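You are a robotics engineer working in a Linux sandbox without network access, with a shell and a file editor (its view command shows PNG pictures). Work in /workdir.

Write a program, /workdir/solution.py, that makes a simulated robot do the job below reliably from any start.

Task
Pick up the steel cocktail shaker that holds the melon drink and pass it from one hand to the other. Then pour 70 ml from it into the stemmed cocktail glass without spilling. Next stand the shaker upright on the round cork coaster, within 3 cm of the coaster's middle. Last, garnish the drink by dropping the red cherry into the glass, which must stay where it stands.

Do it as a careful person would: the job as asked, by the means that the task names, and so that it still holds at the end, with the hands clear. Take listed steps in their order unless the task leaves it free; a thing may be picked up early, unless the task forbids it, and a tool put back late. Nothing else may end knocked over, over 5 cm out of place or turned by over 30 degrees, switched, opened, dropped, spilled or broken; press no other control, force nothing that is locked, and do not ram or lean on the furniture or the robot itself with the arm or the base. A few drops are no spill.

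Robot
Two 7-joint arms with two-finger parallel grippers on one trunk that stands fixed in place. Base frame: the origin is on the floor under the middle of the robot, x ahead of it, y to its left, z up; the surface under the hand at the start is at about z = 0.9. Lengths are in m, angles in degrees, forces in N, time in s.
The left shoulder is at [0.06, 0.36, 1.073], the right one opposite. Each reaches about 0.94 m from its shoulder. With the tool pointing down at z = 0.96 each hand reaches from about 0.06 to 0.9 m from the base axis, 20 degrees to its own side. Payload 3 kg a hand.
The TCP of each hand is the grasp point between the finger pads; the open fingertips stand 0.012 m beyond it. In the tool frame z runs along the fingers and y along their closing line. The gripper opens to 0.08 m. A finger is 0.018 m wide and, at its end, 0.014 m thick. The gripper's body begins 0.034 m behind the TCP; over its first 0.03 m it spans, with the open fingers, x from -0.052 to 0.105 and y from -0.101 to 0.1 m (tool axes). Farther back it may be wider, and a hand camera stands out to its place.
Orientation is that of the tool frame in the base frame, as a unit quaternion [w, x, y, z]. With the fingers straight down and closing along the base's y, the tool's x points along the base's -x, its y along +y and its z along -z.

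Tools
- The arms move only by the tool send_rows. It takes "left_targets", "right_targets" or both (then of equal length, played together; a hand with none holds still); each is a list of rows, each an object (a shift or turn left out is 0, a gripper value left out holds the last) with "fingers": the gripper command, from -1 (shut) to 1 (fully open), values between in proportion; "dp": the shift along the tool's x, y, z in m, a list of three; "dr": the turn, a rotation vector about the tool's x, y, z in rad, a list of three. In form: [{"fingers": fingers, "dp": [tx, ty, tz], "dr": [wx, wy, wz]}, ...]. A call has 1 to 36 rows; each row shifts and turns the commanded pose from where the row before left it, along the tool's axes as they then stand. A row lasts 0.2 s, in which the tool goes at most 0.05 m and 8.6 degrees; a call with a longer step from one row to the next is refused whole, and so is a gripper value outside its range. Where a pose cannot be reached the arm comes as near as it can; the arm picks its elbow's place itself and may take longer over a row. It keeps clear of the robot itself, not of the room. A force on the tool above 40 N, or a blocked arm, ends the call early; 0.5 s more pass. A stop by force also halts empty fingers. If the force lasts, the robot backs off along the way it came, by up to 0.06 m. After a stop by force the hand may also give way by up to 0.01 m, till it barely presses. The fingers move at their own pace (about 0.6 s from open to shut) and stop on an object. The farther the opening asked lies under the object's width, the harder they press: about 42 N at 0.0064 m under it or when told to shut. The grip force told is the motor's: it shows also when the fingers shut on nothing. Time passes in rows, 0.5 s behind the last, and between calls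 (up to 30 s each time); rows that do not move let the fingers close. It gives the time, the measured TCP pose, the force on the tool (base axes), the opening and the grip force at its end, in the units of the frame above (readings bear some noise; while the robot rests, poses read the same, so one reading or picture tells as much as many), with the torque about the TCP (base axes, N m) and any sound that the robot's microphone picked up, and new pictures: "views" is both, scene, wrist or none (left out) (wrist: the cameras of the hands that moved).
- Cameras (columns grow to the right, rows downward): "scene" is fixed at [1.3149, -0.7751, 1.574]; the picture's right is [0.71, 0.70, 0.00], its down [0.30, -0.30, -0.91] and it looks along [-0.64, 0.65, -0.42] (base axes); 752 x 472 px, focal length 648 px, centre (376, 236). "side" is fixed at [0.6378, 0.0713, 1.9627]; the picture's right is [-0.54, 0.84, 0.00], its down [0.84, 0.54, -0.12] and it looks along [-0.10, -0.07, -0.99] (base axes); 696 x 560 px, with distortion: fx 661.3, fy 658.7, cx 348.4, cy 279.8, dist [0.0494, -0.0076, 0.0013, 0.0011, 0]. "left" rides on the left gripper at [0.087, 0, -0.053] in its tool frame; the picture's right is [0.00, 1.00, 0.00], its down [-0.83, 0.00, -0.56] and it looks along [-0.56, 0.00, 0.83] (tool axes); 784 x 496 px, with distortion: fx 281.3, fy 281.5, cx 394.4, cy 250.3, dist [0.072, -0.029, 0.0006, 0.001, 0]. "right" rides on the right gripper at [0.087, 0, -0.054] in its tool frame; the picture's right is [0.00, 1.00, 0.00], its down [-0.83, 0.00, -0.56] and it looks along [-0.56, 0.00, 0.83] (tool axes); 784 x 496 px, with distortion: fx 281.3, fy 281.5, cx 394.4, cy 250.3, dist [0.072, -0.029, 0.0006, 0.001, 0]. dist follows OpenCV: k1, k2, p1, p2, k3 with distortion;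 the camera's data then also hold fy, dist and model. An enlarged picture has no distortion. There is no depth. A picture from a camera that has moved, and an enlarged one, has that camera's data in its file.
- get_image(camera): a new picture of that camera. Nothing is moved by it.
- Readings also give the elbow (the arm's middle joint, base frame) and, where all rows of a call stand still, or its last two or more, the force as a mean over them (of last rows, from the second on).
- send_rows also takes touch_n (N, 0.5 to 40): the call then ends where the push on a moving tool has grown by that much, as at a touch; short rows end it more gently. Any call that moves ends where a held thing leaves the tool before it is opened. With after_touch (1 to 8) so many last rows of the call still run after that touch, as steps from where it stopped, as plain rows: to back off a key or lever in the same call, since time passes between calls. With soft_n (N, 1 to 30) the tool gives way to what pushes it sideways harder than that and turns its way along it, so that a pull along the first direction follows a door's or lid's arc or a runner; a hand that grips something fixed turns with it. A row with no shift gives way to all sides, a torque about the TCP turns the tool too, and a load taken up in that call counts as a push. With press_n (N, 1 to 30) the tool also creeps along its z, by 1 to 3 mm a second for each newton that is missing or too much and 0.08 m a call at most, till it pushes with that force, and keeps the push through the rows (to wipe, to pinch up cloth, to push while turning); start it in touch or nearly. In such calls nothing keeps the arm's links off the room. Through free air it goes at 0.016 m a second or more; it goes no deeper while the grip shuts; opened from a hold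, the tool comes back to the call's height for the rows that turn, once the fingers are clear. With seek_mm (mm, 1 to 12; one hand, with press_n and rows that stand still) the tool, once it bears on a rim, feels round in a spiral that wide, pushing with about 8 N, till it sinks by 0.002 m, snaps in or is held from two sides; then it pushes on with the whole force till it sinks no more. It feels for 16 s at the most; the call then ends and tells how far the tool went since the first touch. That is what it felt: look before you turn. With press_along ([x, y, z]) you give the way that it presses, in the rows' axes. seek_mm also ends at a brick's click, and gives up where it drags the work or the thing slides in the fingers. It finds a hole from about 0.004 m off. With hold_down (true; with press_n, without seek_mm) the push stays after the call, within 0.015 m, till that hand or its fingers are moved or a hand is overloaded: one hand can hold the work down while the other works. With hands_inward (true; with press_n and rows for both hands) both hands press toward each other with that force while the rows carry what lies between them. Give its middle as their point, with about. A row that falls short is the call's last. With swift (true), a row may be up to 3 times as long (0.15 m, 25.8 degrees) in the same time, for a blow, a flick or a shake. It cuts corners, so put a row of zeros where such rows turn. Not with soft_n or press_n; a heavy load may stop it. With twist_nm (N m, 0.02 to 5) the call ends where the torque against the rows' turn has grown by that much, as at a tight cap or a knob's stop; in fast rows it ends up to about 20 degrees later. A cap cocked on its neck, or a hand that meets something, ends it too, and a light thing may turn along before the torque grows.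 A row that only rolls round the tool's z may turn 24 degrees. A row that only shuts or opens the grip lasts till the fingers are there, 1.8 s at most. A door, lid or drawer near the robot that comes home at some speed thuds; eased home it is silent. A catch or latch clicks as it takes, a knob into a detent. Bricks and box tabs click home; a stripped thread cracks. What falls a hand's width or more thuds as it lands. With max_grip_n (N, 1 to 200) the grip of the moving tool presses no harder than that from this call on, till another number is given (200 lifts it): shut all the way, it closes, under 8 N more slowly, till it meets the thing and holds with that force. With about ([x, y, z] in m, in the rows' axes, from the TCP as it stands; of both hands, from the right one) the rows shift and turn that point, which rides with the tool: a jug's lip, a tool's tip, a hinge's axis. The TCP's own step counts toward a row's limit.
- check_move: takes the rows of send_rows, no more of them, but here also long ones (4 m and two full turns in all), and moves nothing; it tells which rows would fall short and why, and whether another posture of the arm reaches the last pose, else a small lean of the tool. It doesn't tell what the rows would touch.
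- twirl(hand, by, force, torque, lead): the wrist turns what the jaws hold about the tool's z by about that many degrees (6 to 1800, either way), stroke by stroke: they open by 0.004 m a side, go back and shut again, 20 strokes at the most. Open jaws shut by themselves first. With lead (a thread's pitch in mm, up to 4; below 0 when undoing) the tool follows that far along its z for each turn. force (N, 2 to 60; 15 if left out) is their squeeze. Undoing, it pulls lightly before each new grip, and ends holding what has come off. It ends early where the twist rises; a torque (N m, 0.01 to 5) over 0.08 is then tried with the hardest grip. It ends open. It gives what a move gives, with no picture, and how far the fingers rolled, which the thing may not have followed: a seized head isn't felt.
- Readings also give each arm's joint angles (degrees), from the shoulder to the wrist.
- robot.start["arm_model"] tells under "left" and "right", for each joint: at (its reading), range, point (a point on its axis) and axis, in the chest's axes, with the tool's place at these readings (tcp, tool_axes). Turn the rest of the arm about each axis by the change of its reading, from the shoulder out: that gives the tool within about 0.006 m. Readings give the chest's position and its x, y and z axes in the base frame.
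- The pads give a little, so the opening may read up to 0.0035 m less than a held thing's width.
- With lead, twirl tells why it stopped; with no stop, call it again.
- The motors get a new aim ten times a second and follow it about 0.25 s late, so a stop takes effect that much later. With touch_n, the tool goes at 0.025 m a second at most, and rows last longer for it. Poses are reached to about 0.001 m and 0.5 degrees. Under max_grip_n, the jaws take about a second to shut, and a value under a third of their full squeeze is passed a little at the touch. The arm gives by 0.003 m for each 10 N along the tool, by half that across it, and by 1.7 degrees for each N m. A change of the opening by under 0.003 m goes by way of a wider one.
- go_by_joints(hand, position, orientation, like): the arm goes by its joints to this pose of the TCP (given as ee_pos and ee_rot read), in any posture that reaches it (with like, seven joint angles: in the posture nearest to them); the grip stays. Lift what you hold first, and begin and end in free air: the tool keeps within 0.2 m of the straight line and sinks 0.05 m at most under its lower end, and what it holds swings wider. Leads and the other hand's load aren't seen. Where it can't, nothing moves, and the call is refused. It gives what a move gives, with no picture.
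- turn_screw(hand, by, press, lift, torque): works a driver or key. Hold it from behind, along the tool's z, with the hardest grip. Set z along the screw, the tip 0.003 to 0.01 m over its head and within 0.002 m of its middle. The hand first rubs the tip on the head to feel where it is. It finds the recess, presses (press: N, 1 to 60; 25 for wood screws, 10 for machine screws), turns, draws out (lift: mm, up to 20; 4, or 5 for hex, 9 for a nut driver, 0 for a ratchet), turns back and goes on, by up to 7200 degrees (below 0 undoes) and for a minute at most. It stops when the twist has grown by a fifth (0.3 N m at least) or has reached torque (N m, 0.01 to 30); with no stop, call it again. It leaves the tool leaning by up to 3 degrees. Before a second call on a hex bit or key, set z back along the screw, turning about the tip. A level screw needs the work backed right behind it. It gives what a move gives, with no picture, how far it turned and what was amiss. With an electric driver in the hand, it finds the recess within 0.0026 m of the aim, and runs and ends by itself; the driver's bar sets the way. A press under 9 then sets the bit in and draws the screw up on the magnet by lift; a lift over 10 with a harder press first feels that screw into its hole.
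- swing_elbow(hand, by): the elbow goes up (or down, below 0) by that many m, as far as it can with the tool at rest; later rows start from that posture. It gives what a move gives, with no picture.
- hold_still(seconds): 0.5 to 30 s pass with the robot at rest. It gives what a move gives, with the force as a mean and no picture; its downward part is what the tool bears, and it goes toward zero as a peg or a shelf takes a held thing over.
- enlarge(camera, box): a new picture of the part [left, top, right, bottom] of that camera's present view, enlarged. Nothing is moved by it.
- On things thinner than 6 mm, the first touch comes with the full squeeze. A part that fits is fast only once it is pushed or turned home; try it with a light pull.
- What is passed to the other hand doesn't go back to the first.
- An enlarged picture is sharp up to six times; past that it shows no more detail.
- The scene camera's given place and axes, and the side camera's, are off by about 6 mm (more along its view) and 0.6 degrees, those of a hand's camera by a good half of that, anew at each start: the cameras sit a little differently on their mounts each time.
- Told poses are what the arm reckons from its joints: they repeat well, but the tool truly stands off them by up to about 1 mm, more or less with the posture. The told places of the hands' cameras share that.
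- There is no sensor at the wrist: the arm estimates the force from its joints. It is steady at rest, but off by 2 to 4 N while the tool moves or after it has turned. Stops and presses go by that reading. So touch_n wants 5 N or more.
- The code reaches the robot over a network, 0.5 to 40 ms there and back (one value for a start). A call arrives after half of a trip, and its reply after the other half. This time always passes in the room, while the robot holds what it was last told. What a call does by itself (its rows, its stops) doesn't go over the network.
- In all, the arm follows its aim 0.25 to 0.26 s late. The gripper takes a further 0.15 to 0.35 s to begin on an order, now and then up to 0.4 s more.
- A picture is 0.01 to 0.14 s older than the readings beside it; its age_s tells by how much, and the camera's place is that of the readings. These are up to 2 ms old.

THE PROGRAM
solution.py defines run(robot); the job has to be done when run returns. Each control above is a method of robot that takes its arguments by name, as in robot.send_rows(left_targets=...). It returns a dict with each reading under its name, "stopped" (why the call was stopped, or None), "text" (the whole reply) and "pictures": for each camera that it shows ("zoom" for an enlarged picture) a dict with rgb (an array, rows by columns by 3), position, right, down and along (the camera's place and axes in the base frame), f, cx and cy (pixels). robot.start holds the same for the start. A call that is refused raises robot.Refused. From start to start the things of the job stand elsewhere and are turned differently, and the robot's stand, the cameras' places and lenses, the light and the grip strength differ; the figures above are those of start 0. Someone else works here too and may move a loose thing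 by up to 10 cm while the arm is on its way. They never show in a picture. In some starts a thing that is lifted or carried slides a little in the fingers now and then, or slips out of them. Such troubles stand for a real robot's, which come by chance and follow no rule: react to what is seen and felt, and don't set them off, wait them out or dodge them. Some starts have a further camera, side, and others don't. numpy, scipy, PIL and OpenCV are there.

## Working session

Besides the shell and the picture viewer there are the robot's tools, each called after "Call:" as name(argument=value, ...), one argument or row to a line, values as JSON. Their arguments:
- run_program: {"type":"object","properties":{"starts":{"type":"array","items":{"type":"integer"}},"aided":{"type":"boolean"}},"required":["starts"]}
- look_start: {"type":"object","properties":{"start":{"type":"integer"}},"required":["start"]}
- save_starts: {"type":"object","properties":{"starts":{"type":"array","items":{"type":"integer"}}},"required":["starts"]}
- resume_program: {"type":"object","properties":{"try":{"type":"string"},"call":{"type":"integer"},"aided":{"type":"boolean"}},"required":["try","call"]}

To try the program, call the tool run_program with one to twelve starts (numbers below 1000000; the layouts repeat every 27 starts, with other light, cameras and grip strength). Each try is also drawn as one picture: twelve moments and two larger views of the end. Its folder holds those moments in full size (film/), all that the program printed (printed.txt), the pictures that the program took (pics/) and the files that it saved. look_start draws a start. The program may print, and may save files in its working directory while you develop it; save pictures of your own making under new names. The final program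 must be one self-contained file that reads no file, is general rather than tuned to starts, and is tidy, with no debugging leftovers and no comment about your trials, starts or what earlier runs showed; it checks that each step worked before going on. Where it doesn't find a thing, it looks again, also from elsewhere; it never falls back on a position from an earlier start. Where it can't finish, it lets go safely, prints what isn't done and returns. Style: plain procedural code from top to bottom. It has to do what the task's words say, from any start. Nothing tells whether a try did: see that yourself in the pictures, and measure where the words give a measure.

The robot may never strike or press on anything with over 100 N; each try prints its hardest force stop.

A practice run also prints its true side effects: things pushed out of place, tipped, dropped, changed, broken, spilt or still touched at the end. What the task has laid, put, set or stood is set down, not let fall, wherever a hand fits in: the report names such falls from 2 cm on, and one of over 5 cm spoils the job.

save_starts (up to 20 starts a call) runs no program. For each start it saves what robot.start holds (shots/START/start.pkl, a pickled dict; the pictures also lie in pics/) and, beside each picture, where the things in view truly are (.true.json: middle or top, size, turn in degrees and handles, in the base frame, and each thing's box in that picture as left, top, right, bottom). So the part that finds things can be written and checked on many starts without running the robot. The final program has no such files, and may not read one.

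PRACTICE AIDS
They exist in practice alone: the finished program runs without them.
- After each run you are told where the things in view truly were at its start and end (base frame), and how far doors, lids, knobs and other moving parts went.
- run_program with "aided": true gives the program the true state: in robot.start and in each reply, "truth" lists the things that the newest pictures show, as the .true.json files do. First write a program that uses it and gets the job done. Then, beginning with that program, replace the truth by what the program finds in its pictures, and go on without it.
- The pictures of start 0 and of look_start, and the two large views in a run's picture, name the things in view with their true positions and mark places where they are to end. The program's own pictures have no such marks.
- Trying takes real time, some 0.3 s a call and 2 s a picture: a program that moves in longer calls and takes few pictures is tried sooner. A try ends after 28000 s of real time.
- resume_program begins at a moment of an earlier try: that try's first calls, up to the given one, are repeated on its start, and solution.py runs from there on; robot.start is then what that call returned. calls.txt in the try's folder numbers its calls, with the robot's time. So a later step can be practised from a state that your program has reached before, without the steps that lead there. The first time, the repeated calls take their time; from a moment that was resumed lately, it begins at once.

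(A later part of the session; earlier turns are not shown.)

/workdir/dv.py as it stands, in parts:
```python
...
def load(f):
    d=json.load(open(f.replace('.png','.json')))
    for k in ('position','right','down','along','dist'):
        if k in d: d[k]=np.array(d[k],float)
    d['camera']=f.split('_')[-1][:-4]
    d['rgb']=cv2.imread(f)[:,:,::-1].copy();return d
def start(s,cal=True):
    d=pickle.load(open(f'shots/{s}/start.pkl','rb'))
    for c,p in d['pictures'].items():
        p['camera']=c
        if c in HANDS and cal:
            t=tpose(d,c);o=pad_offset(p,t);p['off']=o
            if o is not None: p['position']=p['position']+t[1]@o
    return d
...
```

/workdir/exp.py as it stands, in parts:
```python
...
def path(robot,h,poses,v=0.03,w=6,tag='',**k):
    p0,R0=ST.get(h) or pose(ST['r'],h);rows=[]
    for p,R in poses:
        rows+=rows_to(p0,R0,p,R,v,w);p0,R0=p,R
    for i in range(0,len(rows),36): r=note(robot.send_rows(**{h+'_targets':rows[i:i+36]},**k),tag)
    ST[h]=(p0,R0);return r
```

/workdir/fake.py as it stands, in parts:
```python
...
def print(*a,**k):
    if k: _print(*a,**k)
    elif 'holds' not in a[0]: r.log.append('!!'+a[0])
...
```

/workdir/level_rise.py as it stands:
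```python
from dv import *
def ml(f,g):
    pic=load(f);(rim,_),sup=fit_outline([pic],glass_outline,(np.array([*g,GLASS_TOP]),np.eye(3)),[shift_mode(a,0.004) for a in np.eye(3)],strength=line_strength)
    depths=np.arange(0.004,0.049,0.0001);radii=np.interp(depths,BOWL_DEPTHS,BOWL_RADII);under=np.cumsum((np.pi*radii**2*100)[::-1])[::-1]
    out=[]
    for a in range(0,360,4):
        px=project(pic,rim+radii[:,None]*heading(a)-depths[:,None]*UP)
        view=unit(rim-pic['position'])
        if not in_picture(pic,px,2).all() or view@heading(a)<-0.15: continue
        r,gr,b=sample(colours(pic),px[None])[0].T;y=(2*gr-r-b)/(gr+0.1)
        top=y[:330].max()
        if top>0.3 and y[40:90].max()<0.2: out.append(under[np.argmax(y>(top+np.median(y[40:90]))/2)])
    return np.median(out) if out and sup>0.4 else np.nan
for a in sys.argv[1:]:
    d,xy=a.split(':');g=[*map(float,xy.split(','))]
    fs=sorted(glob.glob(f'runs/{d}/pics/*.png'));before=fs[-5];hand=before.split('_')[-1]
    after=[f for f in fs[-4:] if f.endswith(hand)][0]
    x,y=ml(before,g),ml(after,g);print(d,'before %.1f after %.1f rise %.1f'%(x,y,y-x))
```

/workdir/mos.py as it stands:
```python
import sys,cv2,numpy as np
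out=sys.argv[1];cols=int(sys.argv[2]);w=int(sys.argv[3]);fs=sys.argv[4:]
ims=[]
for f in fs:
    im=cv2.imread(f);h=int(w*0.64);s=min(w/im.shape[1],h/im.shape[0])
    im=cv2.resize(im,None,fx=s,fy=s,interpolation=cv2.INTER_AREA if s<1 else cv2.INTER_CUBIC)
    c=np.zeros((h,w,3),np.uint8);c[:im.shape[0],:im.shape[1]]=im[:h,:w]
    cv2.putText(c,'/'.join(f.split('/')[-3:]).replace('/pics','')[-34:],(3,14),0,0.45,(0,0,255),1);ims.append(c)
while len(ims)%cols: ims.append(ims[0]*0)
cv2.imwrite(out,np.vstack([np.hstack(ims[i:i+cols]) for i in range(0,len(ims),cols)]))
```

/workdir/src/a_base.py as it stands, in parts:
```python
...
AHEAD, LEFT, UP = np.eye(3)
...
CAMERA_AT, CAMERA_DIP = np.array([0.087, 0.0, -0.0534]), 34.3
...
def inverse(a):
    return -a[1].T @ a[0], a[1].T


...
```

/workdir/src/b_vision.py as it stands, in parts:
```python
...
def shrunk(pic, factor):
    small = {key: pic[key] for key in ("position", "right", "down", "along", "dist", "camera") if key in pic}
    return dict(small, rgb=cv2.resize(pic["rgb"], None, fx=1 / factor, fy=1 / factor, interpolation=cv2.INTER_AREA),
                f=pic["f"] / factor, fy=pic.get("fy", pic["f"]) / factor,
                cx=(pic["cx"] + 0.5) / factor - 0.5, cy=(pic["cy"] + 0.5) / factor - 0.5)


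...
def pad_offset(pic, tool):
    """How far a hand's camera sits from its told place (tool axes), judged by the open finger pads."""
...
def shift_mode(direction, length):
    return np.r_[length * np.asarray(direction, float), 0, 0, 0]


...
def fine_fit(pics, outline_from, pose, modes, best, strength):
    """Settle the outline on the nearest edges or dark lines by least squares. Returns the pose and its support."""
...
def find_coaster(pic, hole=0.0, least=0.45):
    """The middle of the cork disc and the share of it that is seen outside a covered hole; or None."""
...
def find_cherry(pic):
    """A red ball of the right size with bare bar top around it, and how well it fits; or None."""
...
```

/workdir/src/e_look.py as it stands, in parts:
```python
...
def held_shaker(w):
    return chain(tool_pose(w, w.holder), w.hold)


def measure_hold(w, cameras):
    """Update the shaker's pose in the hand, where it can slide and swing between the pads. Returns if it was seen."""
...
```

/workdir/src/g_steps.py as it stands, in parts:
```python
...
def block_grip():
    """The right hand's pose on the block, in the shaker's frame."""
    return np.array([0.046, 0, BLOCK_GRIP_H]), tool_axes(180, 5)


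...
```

Call:
run_program(
  starts=[236,237,238,239,240,241,242,243,244,245,246,247],
)

```text
start 236: the program ran to its end; ended at 220 s after 152 calls; force stops 0; side effects: none; picture: runs/035_start236/film.png
truly, at the start (base frame, m): right cocktail shaker middle [0.777, 0.122, 0.979], turned -90.0 degrees; cocktail glass middle [0.825, -0.024, 0.97], turned -34.0 degrees; coaster middle [0.772, -0.25, 0.903], turned -160.0 degrees; cocktail cherry middle [0.667, 0.074, 0.91], turned -31.0 degrees; right cocktail shaker lid middle [0.798, 0.166, 1.099], turned to 102.1 degrees (shut 0.0, open 104.0); right cocktail shaker strainer middle [0.792, 0.085, 1.105], turned to 102.0 degrees (shut 0.0, open 104.0)
truly, at the end (base frame, m): right cocktail shaker middle [0.786, -0.241, 0.985], turned 121.0 degrees; cocktail glass middle [0.825, -0.024, 0.97], turned -35.0 degrees; coaster middle [0.773, -0.25, 0.903], turned -160.0 degrees; cocktail cherry middle [0.826, -0.024, 1.004], turned -64.0 degrees; lime wedge middle [0.722, -0.4, 0.909], turned -90.0 degrees; right cocktail shaker lid middle [0.791, -0.289, 1.105], turned to 100.3 degrees (shut 0.0, open 104.0); right cocktail shaker strainer middle [0.754, -0.217, 1.111], turned to 103.1 degrees (shut 0.0, open 104.0); lane drive switch middle [0.663, -0.75, 0.915], turned to 90.0 degrees (shut 0.0, open 90.0)
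truly, parts that move: right cocktail shaker lid turns from 0 (shut) to 104 (open) degrees: 102.1 at the start, 99.3 to 102.7 on the way, 100.3 at the end; right cocktail shaker strainer turns from 0 (shut) to 104 (open) degrees: 102 at the start, 102 to 103.1 on the way, 103.1 at the end; third lane button slides from 0 (shut) to 3 (open) mm: -0 at the start, -0 to -0 on the way, -0 at the end; fourth lane button slides from 0 (shut) to 3 (open) mm: -0 at the start, -0 to -0 on the way, -0 at the end; second lane button slides from 0 (shut) to 3 (open) mm: -0 at the start, -0 to -0 on the way, -0 at the end; fifth lane button slides from 0 (shut) to 3 (open) mm: -0 at the start, -0 to -0 on the way, -0 at the end; lane drive switch turns from 0 (shut) to 90 (open) degrees: 90 at the start, 90 to 90 on the way, 90 at the end
The glass holds 69 ml.

start 237: the program ran to its end; ended at 214 s after 151 calls; force stops 0; side effects: none; picture: runs/035_start237/film.png
truly, at the start (base frame, m): right cocktail shaker middle [0.694, 0.393, 0.979], turned -90.0 degrees; cocktail glass middle [0.797, 0.081, 0.97], turned 111.0 degrees; coaster middle [0.68, -0.069, 0.903], turned -3.0 degrees; cocktail cherry middle [0.606, 0.105, 0.91], turned 56.0 degrees; right cocktail shaker strainer middle [0.709, 0.356, 1.105], turned to 102.0 degrees (shut 0.0, open 104.0); right cocktail shaker lid middle [0.715, 0.437, 1.099], turned to 102.1 degrees (shut 0.0, open 104.0)
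truly, at the end (base frame, m): right cocktail shaker middle [0.674, -0.071, 0.985], turned 140.0 degrees; cocktail glass middle [0.797, 0.081, 0.97], turned 111.0 degrees; coaster middle [0.68, -0.069, 0.903], turned -3.0 degrees; cocktail cherry middle [0.806, 0.086, 1.002], turned 101.0 degrees; right cocktail shaker lid middle [0.695, -0.114, 1.105], turned to 100.6 degrees (shut 0.0, open 104.0); right cocktail shaker strainer middle [0.636, -0.059, 1.111], turned to 102.7 degrees (shut 0.0, open 104.0); lime wedge middle [0.753, -0.3, 0.909], turned -90.0 degrees; third lane button middle [0.92, 0.289, 0.9], slid to -0.0 (shut 0.0, open 0.003)
truly, parts that move: right cocktail shaker strainer turns from 0 (shut) to 104 (open) degrees: 102 at the start, 102 to 102.7 on the way, 102.7 at the end; right cocktail shaker lid turns from 0 (shut) to 104 (open) degrees: 102.1 at the start, 100.3 to 103.5 on the way, 100.6 at the end; third lane button slides from 0 (shut) to 3 (open) mm: -0 at the start, -0 to -0 on the way, -0 at the end; second lane button slides from 0 (shut) to 3 (open) mm: -0 at the start, -0 to -0 on the way, -0 at the end; fourth lane button slides from 0 (shut) to 3 (open) mm: -0 at the start, -0 to -0 on the way, -0 at the end; fifth lane button slides from 0 (shut) to 3 (open) mm: -0 at the start, -0 to -0 on the way, -0 at the end
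The glass holds 70 ml.

start 238: the program ran to its end; ended at 221 s after 152 calls; force stops 0; side effects: none; picture: runs/035_start238/film.png
truly, at the start (base frame, m): right cocktail shaker middle [0.532, 0.267, 0.979], turned -90.0 degrees; cocktail glass middle [0.712, -0.073, 0.97], turned 167.0 degrees; coaster middle [0.723, -0.223, 0.903], turned 154.0 degrees; cocktail cherry middle [0.595, -0.009, 0.91], turned 98.0 degrees; right cocktail shaker strainer middle [0.547, 0.23, 1.105], turned to 102.0 degrees (shut 0.0, open 104.0); right cocktail shaker lid middle [0.553, 0.311, 1.099], turned to 102.1 degrees (shut 0.0, open 104.0)
truly, at the end (base frame, m): right cocktail shaker middle [0.713, -0.224, 0.985], turned 120.0 degrees; cocktail glass middle [0.712, -0.073, 0.97], turned 167.0 degrees; coaster middle [0.724, -0.223, 0.903], turned 154.0 degrees; right cocktail shaker lid middle [0.717, -0.271, 1.105], turned to 100.1 degrees (shut 0.0, open 104.0); lime wedge middle [0.66, -0.438, 0.909], turned -90.0 degrees; right cocktail shaker strainer middle [0.681, -0.199, 1.111], turned to 102.4 degrees (shut 0.0, open 104.0); lane drive switch middle [0.563, -0.7, 0.915], turned to 90.0 degrees (shut 0.0, open 90.0)
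truly, parts that move: right cocktail shaker strainer turns from 0 (shut) to 104 (open) degrees: 102 at the start, 102 to 102.4 on the way, 102.4 at the end; right cocktail shaker lid turns from 0 (shut) to 104 (open) degrees: 102.1 at the start, 99.8 to 102.9 on the way, 100.1 at the end; third lane button slides from 0 (shut) to 3 (open) mm: -0 at the start, -0 to -0 on the way, -0 at the end; fourth lane button slides from 0 (shut) to 3 (open) mm: -0 at the start, -0 to -0 on the way, -0 at the end; fifth lane button slides from 0 (shut) to 3 (open) mm: -0 at the start, -0 to -0 on the way, -0 at the end; lane drive switch turns from 0 (shut) to 90 (open) degrees: 90 at the start, 90 to 90 on the way, 90 at the end
The glass holds 69 ml.

start 239: the program ran to its end; ended at 225 s after 151 calls; force stops 0; side effects: none; picture: runs/035_start239/film.png
truly, at the start (base frame, m): right cocktail shaker middle [0.759, -0.001, 0.979], turned -90.0 degrees; cocktail glass middle [0.748, -0.143, 0.97], turned 145.0 degrees; coaster middle [0.74, -0.351, 0.903], turned -40.0 degrees; cocktail cherry middle [0.651, -0.046, 0.91], turned -163.0 degrees; right cocktail shaker lid middle [0.78, 0.043, 1.099], turned to 102.1 degrees (shut 0.0, open 104.0); right cocktail shaker strainer middle [0.774, -0.038, 1.105], turned to 102.0 degrees (shut 0.0, open 104.0); lime wedge middle [0.71, -0.467, 0.909], turned -90.0 degrees
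truly, at the end (base frame, m): right cocktail shaker middle [0.731, -0.351, 0.985], turned 120.0 degrees; cocktail glass middle [0.748, -0.143, 0.97], turned 145.0 degrees; coaster middle [0.741, -0.351, 0.903], turned -40.0 degrees; right cocktail shaker lid middle [0.735, -0.399, 1.105], turned to 99.9 degrees (shut 0.0, open 104.0); lane drive switch middle [0.612, -0.7, 0.915], turned to 90.0 degrees (shut 0.0, open 90.0); right cocktail shaker strainer middle [0.699, -0.326, 1.111], turned to 102.9 degrees (shut 0.0, open 104.0); lime wedge middle [0.71, -0.467, 0.909], turned -90.0 degrees; bar spoon middle [0.552, -0.9, 0.904], turned -90.0 degrees
truly, parts that move: right cocktail shaker lid turns from 0 (shut) to 104 (open) degrees: 102.1 at the start, 99.6 to 102.9 on the way, 99.9 at the end; right cocktail shaker strainer turns from 0 (shut) to 104 (open) degrees: 102 at the start, 102 to 102.9 on the way, 102.9 at the end; fourth lane button slides from 0 (shut) to 3 (open) mm: -0 at the start, -0 to -0 on the way, -0 at the end; third lane button slides from 0 (shut) to 3 (open) mm: -0 at the start, -0 to -0 on the way, -0 at the end; fifth lane button slides from 0 (shut) to 3 (open) mm: -0 at the start, -0 to -0 on the way, -0 at the end; lane drive switch turns from 0 (shut) to 90 (open) degrees: 90 at the start, 90 to 90 on the way, 90 at the end; sixth lane button slides from 0 (shut) to 3 (open) mm: -0 at the start, -0 to -0 on the way, -0 at the end
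The glass holds 70 ml.

start 240: the program ran to its end; ended at 232 s after 154 calls; force stops 0; side effects: none; picture: runs/035_start240/film.png
truly, at the start (base frame, m): right cocktail shaker middle [0.777, 0.336, 0.979], turned -90.0 degrees; cocktail glass middle [0.84, -0.083, 0.97], turned -61.0 degrees; coaster middle [0.644, -0.033, 0.903], turned -32.0 degrees; cocktail cherry middle [0.807, 0.158, 0.91], turned -65.0 degrees; right cocktail shaker strainer middle [0.792, 0.299, 1.105], turned to 102.0 degrees (shut 0.0, open 104.0); right cocktail shaker lid middle [0.798, 0.38, 1.099], turned to 102.1 degrees (shut 0.0, open 104.0)
truly, at the end (base frame, m): right cocktail shaker middle [0.64, -0.035, 0.985], turned 141.0 degrees; cocktail glass middle [0.84, -0.083, 0.97], turned -61.0 degrees; coaster middle [0.644, -0.033, 0.903], turned -32.0 degrees; cocktail cherry middle [0.842, -0.093, 1.002], turned -105.0 degrees; right cocktail shaker lid middle [0.66, -0.079, 1.105], turned to 100.1 degrees (shut 0.0, open 104.0); right cocktail shaker strainer middle [0.601, -0.023, 1.111], turned to 102.8 degrees (shut 0.0, open 104.0); lime wedge middle [0.76, -0.322, 0.909], turned -90.0 degrees; third lane button middle [0.97, 0.189, 0.9], slid to -0.0 (shut 0.0, open 0.003)
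truly, parts that move: right cocktail shaker strainer turns from 0 (shut) to 104 (open) degrees: 102 at the start, 102 to 102.8 on the way, 102.8 at the end; right cocktail shaker lid turns from 0 (shut) to 104 (open) degrees: 102.1 at the start, 99.8 to 103.1 on the way, 100.1 at the end; second lane button slides from 0 (shut) to 3 (open) mm: -0 at the start, -0 to -0 on the way, -0 at the end; third lane button slides from 0 (shut) to 3 (open) mm: -0 at the start, -0 to -0 on the way, -0 at the end; fourth lane button slides from 0 (shut) to 3 (open) mm: -0 at the start, -0 to -0 on the way, -0 at the end; fifth lane button slides from 0 (shut) to 3 (open) mm: -0 at the start, -0 to -0 on the way, -0 at the end
The glass holds 70 ml.

start 241: the program ran to its end; ended at 228 s after 163 calls; force stops 0; side effects: none; picture: runs/035_start241/film.png
truly, at the start (base frame, m): right cocktail shaker middle [0.57, 0.432, 0.979], turned -90.0 degrees; cocktail glass middle [0.717, 0.141, 0.97], turned 27.0 degrees; coaster middle [0.626, -0.058, 0.903], turned -21.0 degrees; cocktail cherry middle [0.697, 0.297, 0.91], turned -92.0 degrees; right cocktail shaker strainer middle [0.585, 0.395, 1.105], turned to 102.0 degrees (shut 0.0, open 104.0); right cocktail shaker lid middle [0.591, 0.476, 1.099], turned to 102.1 degrees (shut 0.0, open 104.0)
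truly, at the end (base frame, m): right cocktail shaker middle [0.622, -0.058, 0.985], turned 140.0 degrees; cocktail glass middle [0.717, 0.141, 0.97], turned 27.0 degrees; coaster middle [0.627, -0.058, 0.903], turned -21.0 degrees; right cocktail shaker lid middle [0.642, -0.102, 1.105], turned to 99.6 degrees (shut 0.0, open 104.0); right cocktail shaker strainer middle [0.584, -0.046, 1.111], turned to 102.6 degrees (shut 0.0, open 104.0); lime wedge middle [0.71, -0.219, 0.909], turned -90.0 degrees; third lane button middle [0.92, 0.239, 0.9], slid to -0.0 (shut 0.0, open 0.003)
truly, parts that move: right cocktail shaker strainer turns from 0 (shut) to 104 (open) degrees: 102 at the start, 102 to 102.6 on the way, 102.6 at the end; right cocktail shaker lid turns from 0 (shut) to 104 (open) degrees: 102.1 at the start, 99.3 to 102.7 on the way, 99.6 at the end; second lane button slides from 0 (shut) to 3 (open) mm: -0 at the start, -0 to -0 on the way, -0 at the end; third lane button slides from 0 (shut) to 3 (open) mm: -0 at the start, -0 to -0 on the way, -0 at the end; fourth lane button slides from 0 (shut) to 3 (open) mm: -0 at the start, -0 to -0 on the way, -0 at the end; lane drive switch turns from 0 (shut) to 90 (open) degrees: 90 at the start, 90 to 90 on the way, 90 at the end
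The glass holds 69 ml.

start 242: the program ran to its end; ended at 225 s after 155 calls; force stops 0; side effects: none; picture: runs/035_start242/film.png
truly, at the start (base frame, m): right cocktail shaker middle [0.774, 0.211, 0.979], turned -90.0 degrees; cocktail glass middle [0.667, -0.035, 0.97], turned 160.0 degrees; coaster middle [0.673, -0.191, 0.903], turned 99.0 degrees; cocktail cherry middle [0.619, 0.069, 0.91], turned -123.0 degrees; right cocktail shaker lid middle [0.795, 0.255, 1.099], turned to 102.1 degrees (shut 0.0, open 104.0); right cocktail shaker strainer middle [0.789, 0.174, 1.105], turned to 102.0 degrees (shut 0.0, open 104.0); lime wedge middle [0.667, -0.3, 0.909], turned -90.0 degrees
truly, at the end (base frame, m): right cocktail shaker middle [0.663, -0.192, 0.985], turned 130.0 degrees; cocktail glass middle [0.667, -0.035, 0.97], turned 160.0 degrees; coaster middle [0.673, -0.191, 0.903], turned 99.0 degrees; cocktail cherry middle [0.681, -0.039, 1.004], turned 166.0 degrees; right cocktail shaker lid middle [0.675, -0.238, 1.105], turned to 99.3 degrees (shut 0.0, open 104.0); right cocktail shaker strainer middle [0.627, -0.174, 1.111], turned to 102.8 degrees (shut 0.0, open 104.0); lime wedge middle [0.667, -0.3, 0.909], turned -90.0 degrees
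truly, parts that move: right cocktail shaker lid turns from 0 (shut) to 104 (open) degrees: 102.1 at the start, 99 to 102.7 on the way, 99.3 at the end; right cocktail shaker strainer turns from 0 (shut) to 104 (open) degrees: 102 at the start, 102 to 102.8 on the way, 102.8 at the end; third lane button slides from 0 (shut) to 3 (open) mm: -0 at the start, -0 to -0 on the way, -0 at the end; fourth lane button slides from 0 (shut) to 3 (open) mm: -0 at the start, -0 to -0 on the way, -0 at the end; second lane button slides from 0 (shut) to 3 (open) mm: -0 at the start, -0 to -0 on the way, -0 at the end; fifth lane button slides from 0 (shut) to 3 (open) mm: -0 at the start, -0 to -0 on the way, -0 at the end; lane drive switch turns from 0 (shut) to 90 (open) degrees: 90 at the start, 90 to 90 on the way, 90 at the end
The glass holds 70 ml.

start 243: the program ran to its end; ended at 221 s after 151 calls; force stops 0; side effects: none; picture: runs/035_start243/film.png
truly, at the start (base frame, m): right cocktail shaker middle [0.682, 0.238, 0.979], turned -90.0 degrees; cocktail glass middle [0.772, 0.073, 0.97], turned -81.0 degrees; coaster middle [0.638, -0.175, 0.903], turned 19.0 degrees; cocktail cherry middle [0.55, 0.15, 0.91], turned -37.0 degrees; right cocktail shaker strainer middle [0.697, 0.201, 1.105], turned to 102.0 degrees (shut 0.0, open 104.0); right cocktail shaker lid middle [0.703, 0.282, 1.099], turned to 102.1 degrees (shut 0.0, open 104.0)
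truly, at the end (base frame, m): right cocktail shaker middle [0.631, -0.176, 0.985], turned 130.0 degrees; cocktail glass middle [0.772, 0.073, 0.97], turned -81.0 degrees; coaster middle [0.639, -0.175, 0.903], turned 19.0 degrees; right cocktail shaker lid middle [0.643, -0.222, 1.105], turned to 100.0 degrees (shut 0.0, open 104.0); right cocktail shaker strainer middle [0.594, -0.157, 1.111], turned to 103.3 degrees (shut 0.0, open 104.0); third lane button middle [0.92, 0.289, 0.9], slid to -0.0 (shut 0.0, open 0.003); lane drive switch middle [0.613, -0.65, 0.915], turned to 90.0 degrees (shut 0.0, open 90.0); lime wedge middle [0.761, -0.3, 0.909], turned -90.0 degrees; fourth lane button middle [0.926, -0.004, 0.9], slid to -0.0 (shut 0.0, open 0.003)
truly, parts that move: right cocktail shaker strainer turns from 0 (shut) to 104 (open) degrees: 102 at the start, 102 to 103.3 on the way, 103.3 at the end; right cocktail shaker lid turns from 0 (shut) to 104 (open) degrees: 102.1 at the start, 99.7 to 103.1 on the way, 100 at the end; third lane button slides from 0 (shut) to 3 (open) mm: -0 at the start, -0 to -0 on the way, -0 at the end; fourth lane button slides from 0 (shut) to 3 (open) mm: -0 at the start, -0 to -0 on the way, -0 at the end; fifth lane button slides from 0 (shut) to 3 (open) mm: -0 at the start, -0 to -0 on the way, -0 at the end; lane drive switch turns from 0 (shut) to 90 (open) degrees: 90 at the start, 90 to 90 on the way, 90 at the end
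The glass holds 69 ml.

start 244: the program ran to its end; ended at 232 s after 160 calls; force stops 0; side effects: none; picture: runs/035_start244/film.png
truly, at the start (base frame, m): right cocktail shaker middle [0.749, 0.199, 0.979], turned -90.0 degrees; cocktail glass middle [0.763, -0.106, 0.97], turned 139.0 degrees; coaster middle [0.582, -0.23, 0.903], turned -128.0 degrees; cocktail cherry middle [0.648, -0.047, 0.91], turned -3.0 degrees; right cocktail shaker strainer middle [0.764, 0.162, 1.105], turned to 102.0 degrees (shut 0.0, open 104.0); right cocktail shaker lid middle [0.77, 0.243, 1.099], turned to 102.1 degrees (shut 0.0, open 104.0); lime wedge middle [0.71, -0.433, 0.909], turned -90.0 degrees
truly, at the end (base frame, m): right cocktail shaker middle [0.578, -0.235, 0.985], turned 140.0 degrees; cocktail glass middle [0.763, -0.106, 0.97], turned 139.0 degrees; coaster middle [0.582, -0.23, 0.903], turned -128.0 degrees; right cocktail shaker lid middle [0.598, -0.278, 1.105], turned to 99.3 degrees (shut 0.0, open 104.0); right cocktail shaker strainer middle [0.539, -0.223, 1.111], turned to 102.7 degrees (shut 0.0, open 104.0); lime wedge middle [0.71, -0.433, 0.909], turned -90.0 degrees; lane drive switch middle [0.613, -0.75, 0.915], turned to 90.0 degrees (shut 0.0, open 90.0)
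truly, parts that move: right cocktail shaker strainer turns from 0 (shut) to 104 (open) degrees: 102 at the start, 102 to 102.7 on the way, 102.7 at the end; right cocktail shaker lid turns from 0 (shut) to 104 (open) degrees: 102.1 at the start, 99.1 to 102.8 on the way, 99.3 at the end; third lane button slides from 0 (shut) to 3 (open) mm: -0 at the start, -0 to -0 on the way, -0 at the end; second lane button slides from 0 (shut) to 3 (open) mm: -0 at the start, -0 to -0 on the way, -0 at the end; fourth lane button slides from 0 (shut) to 3 (open) mm: -0 at the start, -0 to -0 on the way, -0 at the end; fifth lane button slides from 0 (shut) to 3 (open) mm: -0 at the start, -0 to -0 on the way, -0 at the end; lane drive switch turns from 0 (shut) to 90 (open) degrees: 90 at the start, 90 to 90 on the way, 90 at the end
The glass holds 72 ml.

start 245: the program ran to its end; ended at 218 s after 150 calls; force stops 0; side effects: none; picture: runs/035_start245/film.png
truly, at the start (base frame, m): right cocktail shaker middle [0.652, 0.413, 0.979], turned -90.0 degrees; cocktail glass middle [0.84, 0.114, 0.97], turned -100.0 degrees; coaster middle [0.853, -0.189, 0.903], turned -112.0 degrees; cocktail cherry middle [0.763, 0.317, 0.91], turned 48.0 degrees; right cocktail shaker strainer middle [0.667, 0.376, 1.105], turned to 102.0 degrees (shut 0.0, open 104.0); right cocktail shaker lid middle [0.673, 0.457, 1.099], turned to 102.1 degrees (shut 0.0, open 104.0); lime wedge middle [0.76, -0.263, 0.909], turned -90.0 degrees
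truly, at the end (base frame, m): right cocktail shaker middle [0.843, -0.19, 0.985], turned 120.0 degrees; cocktail glass middle [0.84, 0.114, 0.97], turned -100.0 degrees; coaster middle [0.854, -0.189, 0.903], turned -111.0 degrees; cocktail cherry middle [0.841, 0.125, 1.003], turned -16.0 degrees; right cocktail shaker lid middle [0.847, -0.238, 1.105], turned to 100.0 degrees (shut 0.0, open 104.0); right cocktail shaker strainer middle [0.811, -0.165, 1.111], turned to 102.6 degrees (shut 0.0, open 104.0); lime wedge middle [0.76, -0.263, 0.909], turned -90.0 degrees; lane drive switch middle [0.662, -0.65, 0.915], turned to 90.0 degrees (shut 0.0, open 90.0); third lane button middle [0.97, 0.289, 0.9], slid to -0.0 (shut 0.0, open 0.003); second lane button middle [0.992, 0.584, 0.9], slid to -0.0 (shut 0.0, open 0.003); fifth lane button middle [1.009, -0.296, 0.9], slid to -0.0 (shut 0.0, open 0.003)
truly, parts that move: right cocktail shaker strainer turns from 0 (shut) to 104 (open) degrees: 102 at the start, 102 to 102.6 on the way, 102.6 at the end; right cocktail shaker lid turns from 0 (shut) to 104 (open) degrees: 102.1 at the start, 99.7 to 103 on the way, 100 at the end; third lane button slides from 0 (shut) to 3 (open) mm: -0 at the start, -0 to -0 on the way, -0 at the end; second lane button slides from 0 (shut) to 3 (open) mm: -0 at the start, -0 to -0 on the way, -0 at the end; fourth lane button slides from 0 (shut) to 3 (open) mm: -0 at the start, -0 to -0 on the way, -0 at the end; fifth lane button slides from 0 (shut) to 3 (open) mm: -0 at the start, -0 to -0 on the way, -0 at the end; lane drive switch turns from 0 (shut) to 90 (open) degrees: 90 at the start, 90 to 90 on the way, 90 at the end
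The glass holds 69 ml.

start 246: the program ran to its end; ended at 218 s after 150 calls; force stops 0; side effects: none; picture: runs/035_start246/film.png
truly, at the start (base frame, m): right cocktail shaker middle [0.531, 0.358, 0.979], turned -90.0 degrees; cocktail glass middle [0.67, -0.003, 0.97], turned -37.0 degrees; coaster middle [0.694, -0.377, 0.903], turned 116.0 degrees; cocktail cherry middle [0.531, 0.033, 0.91], turned -47.0 degrees; right cocktail shaker strainer middle [0.546, 0.321, 1.105], turned to 102.0 degrees (shut 0.0, open 104.0); right cocktail shaker lid middle [0.552, 0.402, 1.099], turned to 102.1 degrees (shut 0.0, open 104.0); lime wedge middle [0.591, -0.35, 0.909], turned -90.0 degrees
truly, at the end (base frame, m): right cocktail shaker middle [0.686, -0.379, 0.985], turned 120.0 degrees; cocktail glass middle [0.67, -0.003, 0.97], turned -37.0 degrees; coaster middle [0.695, -0.377, 0.903], turned 116.0 degrees; right cocktail shaker lid middle [0.69, -0.427, 1.105], turned to 99.6 degrees (shut 0.0, open 104.0); lane drive switch middle [0.562, -0.7, 0.915], turned to 90.0 degrees (shut 0.0, open 90.0); right cocktail shaker strainer middle [0.654, -0.354, 1.111], turned to 102.7 degrees (shut 0.0, open 104.0); lime wedge middle [0.591, -0.35, 0.909], turned -90.0 degrees; third lane button middle [0.87, 0.239, 0.9], slid to -0.0 (shut 0.0, open 0.003); bar spoon middle [0.502, -0.9, 0.904], turned -90.0 degrees; fourth lane button middle [0.876, -0.054, 0.9], slid to -0.0 (shut 0.0, open 0.003)
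truly, parts that move: right cocktail shaker strainer turns from 0 (shut) to 104 (open) degrees: 102 at the start, 102 to 102.7 on the way, 102.7 at the end; right cocktail shaker lid turns from 0 (shut) to 104 (open) degrees: 102.1 at the start, 99.4 to 102.8 on the way, 99.6 at the end; third lane button slides from 0 (shut) to 3 (open) mm: -0 at the start, -0 to -0 on the way, -0 at the end; second lane button slides from 0 (shut) to 3 (open) mm: -0 at the start, -0 to -0 on the way, -0 at the end; fourth lane button slides from 0 (shut) to 3 (open) mm: -0 at the start, -0 to -0 on the way, -0 at the end; fifth lane button slides from 0 (shut) to 3 (open) mm: -0 at the start, -0 to -0 on the way, -0 at the end; lane drive switch turns from 0 (shut) to 90 (open) degrees: 90 at the start, 90 to 90 on the way, 90 at the end; sixth lane button slides from 0 (shut) to 3 (open) mm: -0 at the start, -0 to -0 on the way, -0 at the end
The glass holds 69 ml.

start 247: the program ran to its end; ended at 227 s after 156 calls; force stops 0; side effects: none; picture: runs/035_start247/film.png
truly, at the start (base frame, m): right cocktail shaker middle [0.712, 0.21, 0.979], turned -90.0 degrees; cocktail glass middle [0.841, 0.056, 0.97], turned 24.0 degrees; coaster middle [0.684, -0.051, 0.903], turned 98.0 degrees; cocktail cherry middle [0.728, 0.086, 0.91], turned 60.0 degrees; right cocktail shaker lid middle [0.733, 0.254, 1.099], turned to 102.1 degrees (shut 0.0, open 104.0); right cocktail shaker strainer middle [0.727, 0.173, 1.105], turned to 102.0 degrees (shut 0.0, open 104.0)
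truly, at the end (base frame, m): right cocktail shaker middle [0.682, -0.058, 0.985], turned -180.0 degrees; cocktail glass middle [0.841, 0.056, 0.97], turned 24.0 degrees; coaster middle [0.684, -0.051, 0.903], turned 98.0 degrees; cocktail cherry middle [0.841, 0.058, 1.003], turned -135.0 degrees; lime wedge middle [0.76, -0.26, 0.909], turned -90.0 degrees; right cocktail shaker lid middle [0.725, -0.079, 1.105], turned to 99.8 degrees (shut 0.0, open 104.0); right cocktail shaker strainer middle [0.645, -0.074, 1.111], turned to 102.7 degrees (shut 0.0, open 104.0); lane drive switch middle [0.663, -0.7, 0.915], turned to 90.0 degrees (shut 0.0, open 90.0); fifth lane button middle [1.009, -0.346, 0.9], slid to -0.0 (shut 0.0, open 0.003)
truly, parts that move: right cocktail shaker lid turns from 0 (shut) to 104 (open) degrees: 102.1 at the start, 99.5 to 102.9 on the way, 99.8 at the end; right cocktail shaker strainer turns from 0 (shut) to 104 (open) degrees: 102 at the start, 102 to 102.7 on the way, 102.7 at the end; third lane button slides from 0 (shut) to 3 (open) mm: -0 at the start, -0 to -0 on the way, -0 at the end; fourth lane button slides from 0 (shut) to 3 (open) mm: -0 at the start, -0 to -0 on the way, -0 at the end; fifth lane button slides from 0 (shut) to 3 (open) mm: -0 at the start, -0 to -0 on the way, -0 at the end; lane drive switch turns from 0 (shut) to 90 (open) degrees: 90 at the start, 90 to 90 on the way, 90 at the end
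The glass holds 69 ml.
```

```bash
cd /workdir; md5sum solution.py good_v3.py runs/035_start247/solution.py; python3 level_rise.py 035_start238:0.712,-0.073 035_start239:0.748,-0.143 035_start241:0.717,0.141 035_start243:0.772,0.073 035_start244:0.763,-0.106 035_start246:0.67,-0.003 035_start237:0.797,0.081; for d in runs/034* runs/035*; do echo -n "$(basename $d | cut -d_ -f2): "; ls $d/pics/*.png | xargs -n1 basename | sed 's/^[0-9]*_//; s/.png//' | tail -n +5 | awk '/right/{exit} /left/{n++} END{printf "%d; ", n}'; done
```

```text
47fd0e197c39b4475550b7768851910e  solution.py
47fd0e197c39b4475550b7768851910e  good_v3.py
47fd0e197c39b4475550b7768851910e  runs/035_start247/solution.py
035_start238 before 70.3 after 80.3 rise 10.0
035_start239 before 71.5 after 78.8 rise 7.3
035_start241 before 70.3 after 79.7 rise 9.4
035_start243 before 70.1 after 79.7 rise 9.6
035_start244 before 74.4 after 81.5 rise 7.1
035_start246 before 71.5 after 80.3 rise 8.8
035_start237 before 71.5 after 79.7 rise 8.2
start224: 7; start225: 7; start226: 7; start227: 7; start228: 7; start229: 7; start230: 7; start231: 7; start232: 7; start233: 7; start234: 7; start235: 7; start236: 7; start237: 7; start238: 7; start239: 7; start240: 7; start241: 7; start242: 7; start243: 7; start244: 7; start245: 7; start246: 7; start247: 0; 
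```

```bash
cd /workdir; ls runs/035_start247/pics/*.png | xargs -n1 basename | head -14 | tr '\n' ' '; echo; for r in 241 236 243; do echo "== $r"; ls runs/035_start$r/pics/*.png | xargs -n1 basename | sed 's/^[0-9]*_//; s/.png//' | cut -c1-2 | tr '\n' ' '; echo; done; python3 - <<'E'
from dv import *
for r in ('035_start247',):
    for f in sorted(glob.glob(f'runs/{r}/pics/*.png'))[:12]:
        p=load(f); print(os.path.basename(f), find_cherry(p), find_coaster(p))
E
f=($(ls runs/035_start236/pics/*left.png)); python3 mos.py tmp/m.png 3 500 runs/035_start247/pics/000_{scene,side,right}.png ${f[@]: -6:3}
```

```text
000_left.png 000_right.png 000_scene.png 000_side.png 001_scene.png 002_right.png 003_left.png 004_side.png 007_left.png 011_left.png 013_left.png 018_left.png 020_left.png 023_left.png 
== 241
le ri sc si le le le le le le le ri ri le le zo le ri ri le ri zo ri le ri zo ri le ri zo ri le ri zo ri zo ri zo ri zo ri zo ri zo ri zo ri zo ri zo zo ri zo zo ri zo zo ri zo zo ri zo zo ri zo zo ri zo zo ri zo zo zo zo ri sc le si le ri le ri sc ri le si le ri le le le sc ri le si 
== 236
le ri sc si le le le le le le le ri ri le le zo le ri ri zo ri zo ri zo ri zo ri zo ri zo ri zo ri zo ri zo ri zo ri zo ri zo zo ri zo zo ri zo zo ri zo zo ri zo zo ri zo zo ri zo zo zo zo ri sc le si le ri ri le ri ri sc ri le si le ri le le le sc ri le si 
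== 243
le ri sc si le le le le le le le ri ri le le zo le ri ri zo ri zo ri zo ri zo ri zo ri zo ri zo ri zo ri zo ri zo ri zo ri zo zo ri zo zo ri zo zo ri zo zo ri zo zo ri zo zo ri zo zo zo zo ri sc le si le ri le ri sc ri le si le ri le le le sc ri le si 
000_left.png (array([0.7275, 0.0788, 0.91  ]), np.float64(0.8787098995438715)) (array([ 0.6793, -0.0573,  0.906 ]), 0.9470173120498657)
000_right.png (array([0.73  , 0.0878, 0.91  ]), np.float64(0.6327201004434951)) (array([ 0.684, -0.051,  0.906]), 0.9540739059448242)
000_scene.png (array([0.7389, 0.0844, 0.91  ]), np.float64(0.6438024373768265)) (array([ 0.697, -0.053,  0.906]), 0.9470688104629517)
000_side.png (array([0.7273, 0.0891, 0.91  ]), np.float64(0.7865243578463412)) (array([ 0.683, -0.046,  0.906]), 0.9520741701126099)
001_scene.png (array([0.739 , 0.0844, 0.91  ]), np.float64(0.6471092188382151)) (array([ 0.697, -0.053,  0.906]), 0.9462167024612427)
002_right.png (array([0.73  , 0.0879, 0.91  ]), np.float64(0.6280233547901083)) (array([ 0.684, -0.051,  0.906]), 0.9522045850753784)
003_left.png (array([0.7275, 0.0788, 0.91  ]), np.float64(0.8787089040456167)) (array([ 0.6793, -0.0573,  0.906 ]), 0.9456802010536194)
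004_side.png (array([0.7274, 0.0891, 0.91  ]), np.float64(0.783198788008232)) (array([ 0.683, -0.046,  0.906]), 0.9520952105522156)
007_left.png (array([0.7284, 0.0871, 0.91  ]), np.float64(0.8511765145302588)) (array([ 0.6813, -0.0513,  0.906 ]), 0.9477977752685547)
011_left.png (array([0.7226, 0.0878, 0.91  ]), np.float64(0.4904525160266607)) None
013_left.png None None
018_left.png None Nonexargs: basename: terminated by signal 13
```

View /workdir/tmp/m.png

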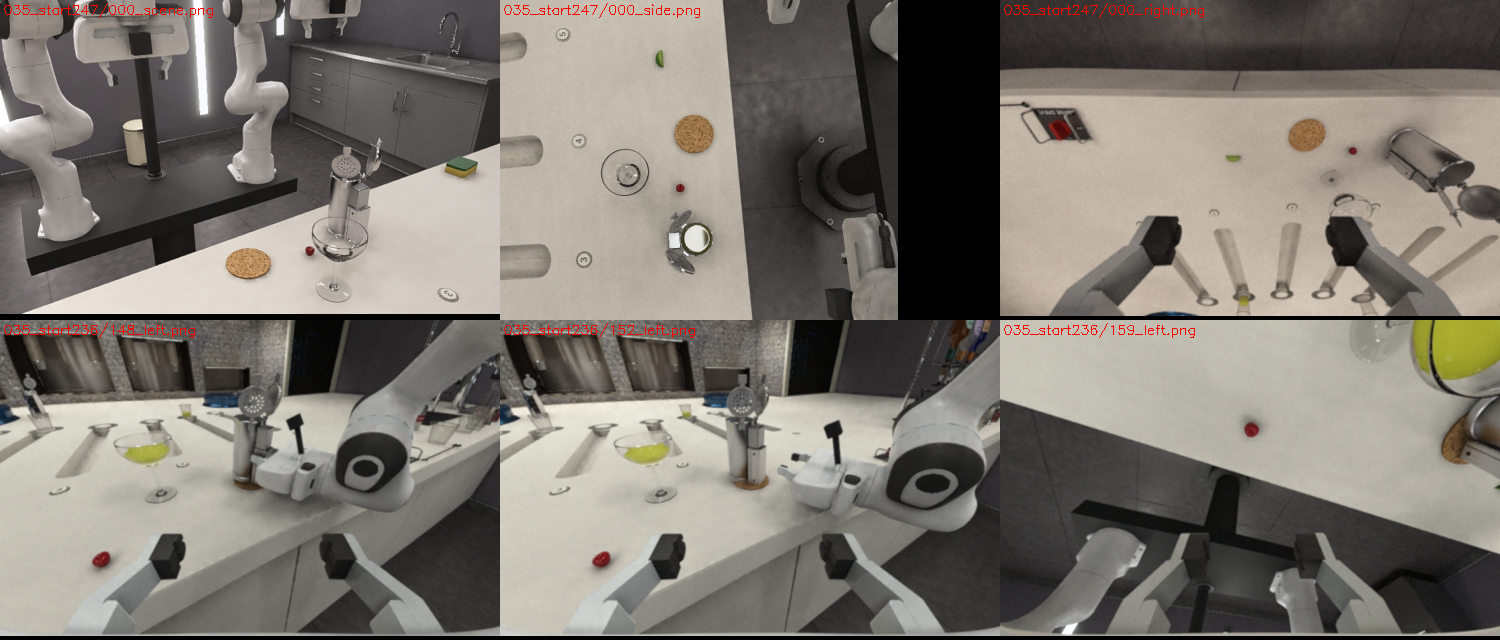

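```bash
cd /workdir; grep -n "^def find_coaster" -B22 -A32 src/b_vision.py; python3 - <<'E'
from dv import *
r='035_start236';T=np.array([0.772,-0.25])
fs=sorted(glob.glob(f'runs/{r}/pics/*.png'))
for f in fs[:4]+[f for f in fs if 135<=int(os.path.basename(f)[:3])<=154]:
    p=load(f)
    if 'zoom' in f: continue
    a,b=find_coaster(p),find_coaster(p,0.04,0.2)
    print(os.path.basename(f), 'dist %.2f'%np.linalg.norm(p['position']-[*T,0.9]), a and (((a[0][:2]-T)*1000).round(),round(a[1],2)), '| ring', b and (((b[0][:2]-T)*1000).round(),round(b[1],2)))
E
```

```text
282-            across = unit(np.cross(UP, places - pic["position"]))
283-            wall = np.stack([places + side * flanks[0] * across + z * UP
284-                             for side in (-1, 1) for z in np.linspace(0.02, flanks[1], 10)], axis=1)
285-            points = np.concatenate([points, wall], axis=1)
286-            tangents = np.concatenate([tangents, np.broadcast_to(UP, wall.shape)], axis=1)
287-        pixels = project(pic, points)
288-        ahead = project(pic, points + 1e-4 * tangents) - pixels
289-        ahead /= np.linalg.norm(ahead, axis=-1, keepdims=True) + 1e-9
290-        score = np.maximum(edge_support(pic, pixels, ahead, 1.5), 0).reshape(total.shape).astype(np.float32)
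291-        slack = 3 if pic["camera"] in HANDS else 7
292-        total += cv2.dilate(score, np.ones((slack, slack), np.uint8)) ** 2 + 0.3 * score ** 2 * (slack == 3)
293-    return best_places(grid, total, 3)
294-
295-
296-def search_shaker(pics):
297-    return search_round_thing(pics, [(RIM_R, SHAKER_H, 24)], (BARREL_R, 0.15))
298-
299-
300-def search_glass(pics):
301-    return search_round_thing(pics, [(GLASS_R, GLASS_TOP - TABLE, 36), (0.032, 0.002, 10)])
302-
303-
304:def find_coaster(pic, hole=0.0, least=0.45):
305-    """The middle of the cork disc and the share of it that is seen outside a covered hole; or None."""
306-    grid = table_grid(COASTER_TOP - 0.001, 0.002)
307-    red, green, blue = np.moveaxis(cv2.GaussianBlur(colours(pic), (0, 0), 1.0), -1, 0)
308-    cork = (red > 0.3) & (blue < 0.72 * red) & (green < 0.9 * red) & (green > 0.5 * red) & (blue < green)
309-    cork = sample(cork.astype(np.float32), project(pic, grid))
310-    radius = np.hypot(*np.mgrid[-32:33, -32:33]) * 0.002
311-    disc = np.clip((COASTER_R - radius) / 0.002 + 0.5, 0, 1)
312-    kernel = (disc * (radius >= hole) - 1.5 * (1 - disc) * (radius < 0.064)) / (disc * (radius >= hole)).sum()
313-    score = cv2.filter2D(cork, -1, kernel.astype(np.float32), borderType=cv2.BORDER_CONSTANT)
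314-    share = float(score.max())
315-    if share < least:
316-        return None
317-    return at_height(grid[score > share - 0.02].mean(axis=0), COASTER_TOP), share
318-
319-
320-def red_patches(pic):
321-    """Middle and area of each patch of deep red."""
322-    red, green, blue = np.moveaxis(colours(pic), -1, 0)
323-    mask = (red > 0.12) & (np.maximum(green, blue) < 0.55 * red) & (green < blue + 0.15 * red)
324-    mask = cv2.morphologyEx(mask.astype(np.uint8), cv2.MORPH_CLOSE, np.ones((3, 3), np.uint8))
325-    hulls = map(cv2.convexHull, cv2.findContours(mask, cv2.RETR_EXTERNAL, cv2.CHAIN_APPROX_NONE)[0])
326-    moments = [cv2.moments(hull) for hull in hulls]
327-    return [(np.array([m["m10"], m["m01"]]) / m["m00"], m["m00"]) for m in moments if m["m00"] > 12]
328-
329-
330-def ball_area(pic, point):
331-    """The area in pixels that a cherry at this point would cover."""
332-    line = unit(point - pic["position"])
333-    u = unit(np.cross(line, pic["right"]))
334-    return cv2.contourArea(project(pic, circle(point, CHERRY_R, 16, u, np.cross(line, u))[:, :3]).astype(np.float32))
335-
336-
000_left.png dist 0.75 (array([-1.,  1.]), 0.94) | ring (array([-2.,  2.]), 0.83)
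000_right.png dist 0.63 (array([ 1., -1.]), 0.95) | ring (array([ 0., -2.]), 0.85)
000_scene.png dist 0.79 (array([ 4., -1.]), 0.95) | ring (array([4., 0.]), 0.85)
000_side.png dist 1.12 (array([ 5., -7.]), 0.95) | ring (array([ 5., -7.]), 0.86)
135_side.png dist 1.12 None | ring (array([ 5., -7.]), 0.38)
136_left.png dist 0.50 (array([1., 1.]), 0.94) | ring (array([0., 2.]), 0.83)
137_right.png dist 0.24 None | ring None
138_right.png dist 0.24 None | ring None
142_left.png dist 0.50 None | ring (array([-1.,  1.]), 0.25)
143_right.png dist 0.19 None | ring None
144_right.png dist 0.19 None | ring None
146_scene.png dist 0.79 None | ring (array([ 5., -2.]), 0.33)
147_right.png dist 0.19 None | ring None
148_left.png dist 0.50 None | ring (array([-1.,  1.]), 0.25)
149_side.png dist 1.12 None | ring (array([ 5., -7.]), 0.22)
152_left.png dist 0.50 None | ring (array([1., 3.]), 0.38)
153_right.png dist 0.23 None | ring (array([-4., -2.]), 0.63)
```

```bash
cd /workdir; cat > t_236.py <<'E'
from dv import *
import dv
r='035_start236'
fs=sorted(glob.glob(f'runs/{r}/pics/*.png'))
def tool_of(p):
    R=np.c_[p['right'],p['down'],p['along']]@np.array([[0,1,0],[-np.cos(np.radians(34.3)),0,-np.sin(np.radians(34.3))],[-np.sin(np.radians(34.3)),0,np.cos(np.radians(34.3))]])
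    R=Rotation.from_matrix(R).as_matrix()
    return p['position']-R@CAMERA_AT,R
p0=load(fs[1]);off=pad_offset(p0,tool_of(p0));print(off)
w=SimpleNamespace(holder='right',hold=inverse(block_grip()))
rs=[f for f in fs if f.endswith('right.png')][2:]
for f in rs[:-2]:
    p=load(f);t=tool_of(p);p['position']=p['position']+t[1]@off
    dv.picture=lambda w,c:p; dv.tool_pose=lambda w,h:t
    ok=dv.measure_hold(w,['right']);g=inverse(w.hold);s=dv.held_shaker(w)
    sup=fine_fit([shrunk(p,2)],shaker_outline,s,np.array([shift_mode(AHEAD,1e-5)]),np.zeros(1),edge_strength)[1]
    print(os.path.basename(f)[:3],ok,'%.2f'%sup,g[0],'pitch %.1f'%-np.degrees(np.arcsin(g[1][2,2])),'tool pitch %.1f'%-np.degrees(np.arcsin(t[1][2,2])),t[0],'mid',(s[0]+s[1]@[0.016,0,0.079]).round(3))
E
python3 t_236.py | tail -12; python3 mos.py tmp/m.png 3 500 runs/035_start236/pics/{132,137,143}_right.png 2>/dev/null || ls runs/035_start236/pics | grep png | tail -34 | tr '\n' ' '
```

```text
088 True 0.65 [ 0.0471 -0.0001  0.0778] pitch 4.1 tool pitch 39.7 [ 0.8515 -0.1268  1.121 ] mid [ 0.868 -0.109  1.102]
094 True 0.67 [ 0.0465 -0.      0.0773] pitch 3.6 tool pitch 39.7 [ 0.8525 -0.126   1.122 ] mid [ 0.869 -0.109  1.103]
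100 True 0.67 [ 0.0467 -0.0001  0.0773] pitch 3.6 tool pitch 39.9 [ 0.8516 -0.1259  1.1221] mid [ 0.868 -0.108  1.103]
106 True 0.66 [ 0.0467 -0.0001  0.0773] pitch 3.6 tool pitch 39.7 [ 0.8522 -0.1255  1.122 ] mid [ 0.869 -0.108  1.103]
112 True 0.66 [ 0.0468 -0.0001  0.0774] pitch 3.6 tool pitch 39.7 [ 0.8514 -0.1253  1.1224] mid [ 0.868 -0.108  1.103]
118 True 0.68 [ 0.0468 -0.0001  0.0773] pitch 3.6 tool pitch 39.7 [ 0.8516 -0.125   1.1222] mid [ 0.868 -0.108  1.103]
129 True 0.56 [ 0.0471 -0.      0.0768] pitch 3.6 tool pitch 4.2 [ 0.8768 -0.1629  1.1523] mid [ 0.885 -0.133  1.154]
137 True 0.58 [ 0.042  -0.0002  0.0773] pitch -4.4 tool pitch 3.3 [ 0.7356 -0.2687  1.0321] mid [ 0.758 -0.256  1.03 ]
138 True 0.58 [ 0.0412 -0.      0.0775] pitch -5.4 tool pitch 3.3 [ 0.7356 -0.2687  1.0322] mid [ 0.757 -0.256  1.03 ]
143 True 0.57 [ 0.0415 -0.0003  0.0774] pitch -5.1 tool pitch -4.7 [ 0.7449 -0.2656  0.9855] mid [ 0.767 -0.253  0.987]
144 True 0.59 [ 0.0416 -0.0003  0.0772] pitch -4.8 tool pitch -4.7 [ 0.7449 -0.2656  0.9855] mid [ 0.767 -0.253  0.987]
147 True 0.58 [ 0.0415 -0.0004  0.0772] pitch -4.8 tool pitch -4.7 [ 0.7449 -0.2656  0.9855] mid [ 0.767 -0.253  0.987]
106_right.png 109_zoom.png 111_zoom.png 112_right.png 114_zoom.png 117_zoom.png 118_right.png 120_zoom.png 122_zoom.png 126_zoom.png 128_zoom.png 129_right.png 133_scene.png 134_left.png 135_side.png 136_left.png 137_right.png 138_right.png 142_left.png 143_right.png 144_right.png 146_scene.png 147_right.png 148_left.png 149_side.png 152_left.png 153_right.png 159_left.png 161_left.png 168_left.png 174_scene.png 175_right.png 176_left.png 177_side.png 
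```

```bash
cd /workdir; sed -n '112,140p' runs/035_start236/calls.txt | tr '\n' ';'; python3 mos.py tmp/m.png 3 500 runs/035_start236/pics/{129,137,147}_right.png; cat > solution.py <<'E'
def run(robot):
    r = robot.get_image(camera="left")
    print(robot.start["right_ee_pos"], robot.start["right_grip_width"], robot.start["right_grip_force"], [{k: t[k] for k in ("centre", "yaw", "tilt", "foot_top_z")} for t in r["truth"] if t["name"] == "right cocktail shaker"])
E
```

```text
112 175.6 s get_image;113 175.7 s get_image;114 175.8 s get_image;115 175.8 s get_image;116 177.8 s get_image;117 179.8 s send_rows;118 181.3 s send_rows;119 183.8 s send_rows;120 183.8 s get_image;121 183.8 s get_image;122 185.6 s get_image;123 186.5 s get_image;124 186.5 s get_image;125 186.6 s get_image;126 186.6 s get_image;127 187.9 s send_rows;128 189.4 s send_rows;129 189.5 s get_image;130 189.5 s get_image;131 192.1 s send_rows;132 194.1 s send_rows;133 195.5 s send_rows;134 199.8 s send_rows;135 199.8 s get_image;136 201.8 s send_rows;137 201.8 s get_image;138 203.8 s send_rows;139 206.1 s send_rows;140 207.4 s send_rows;
```

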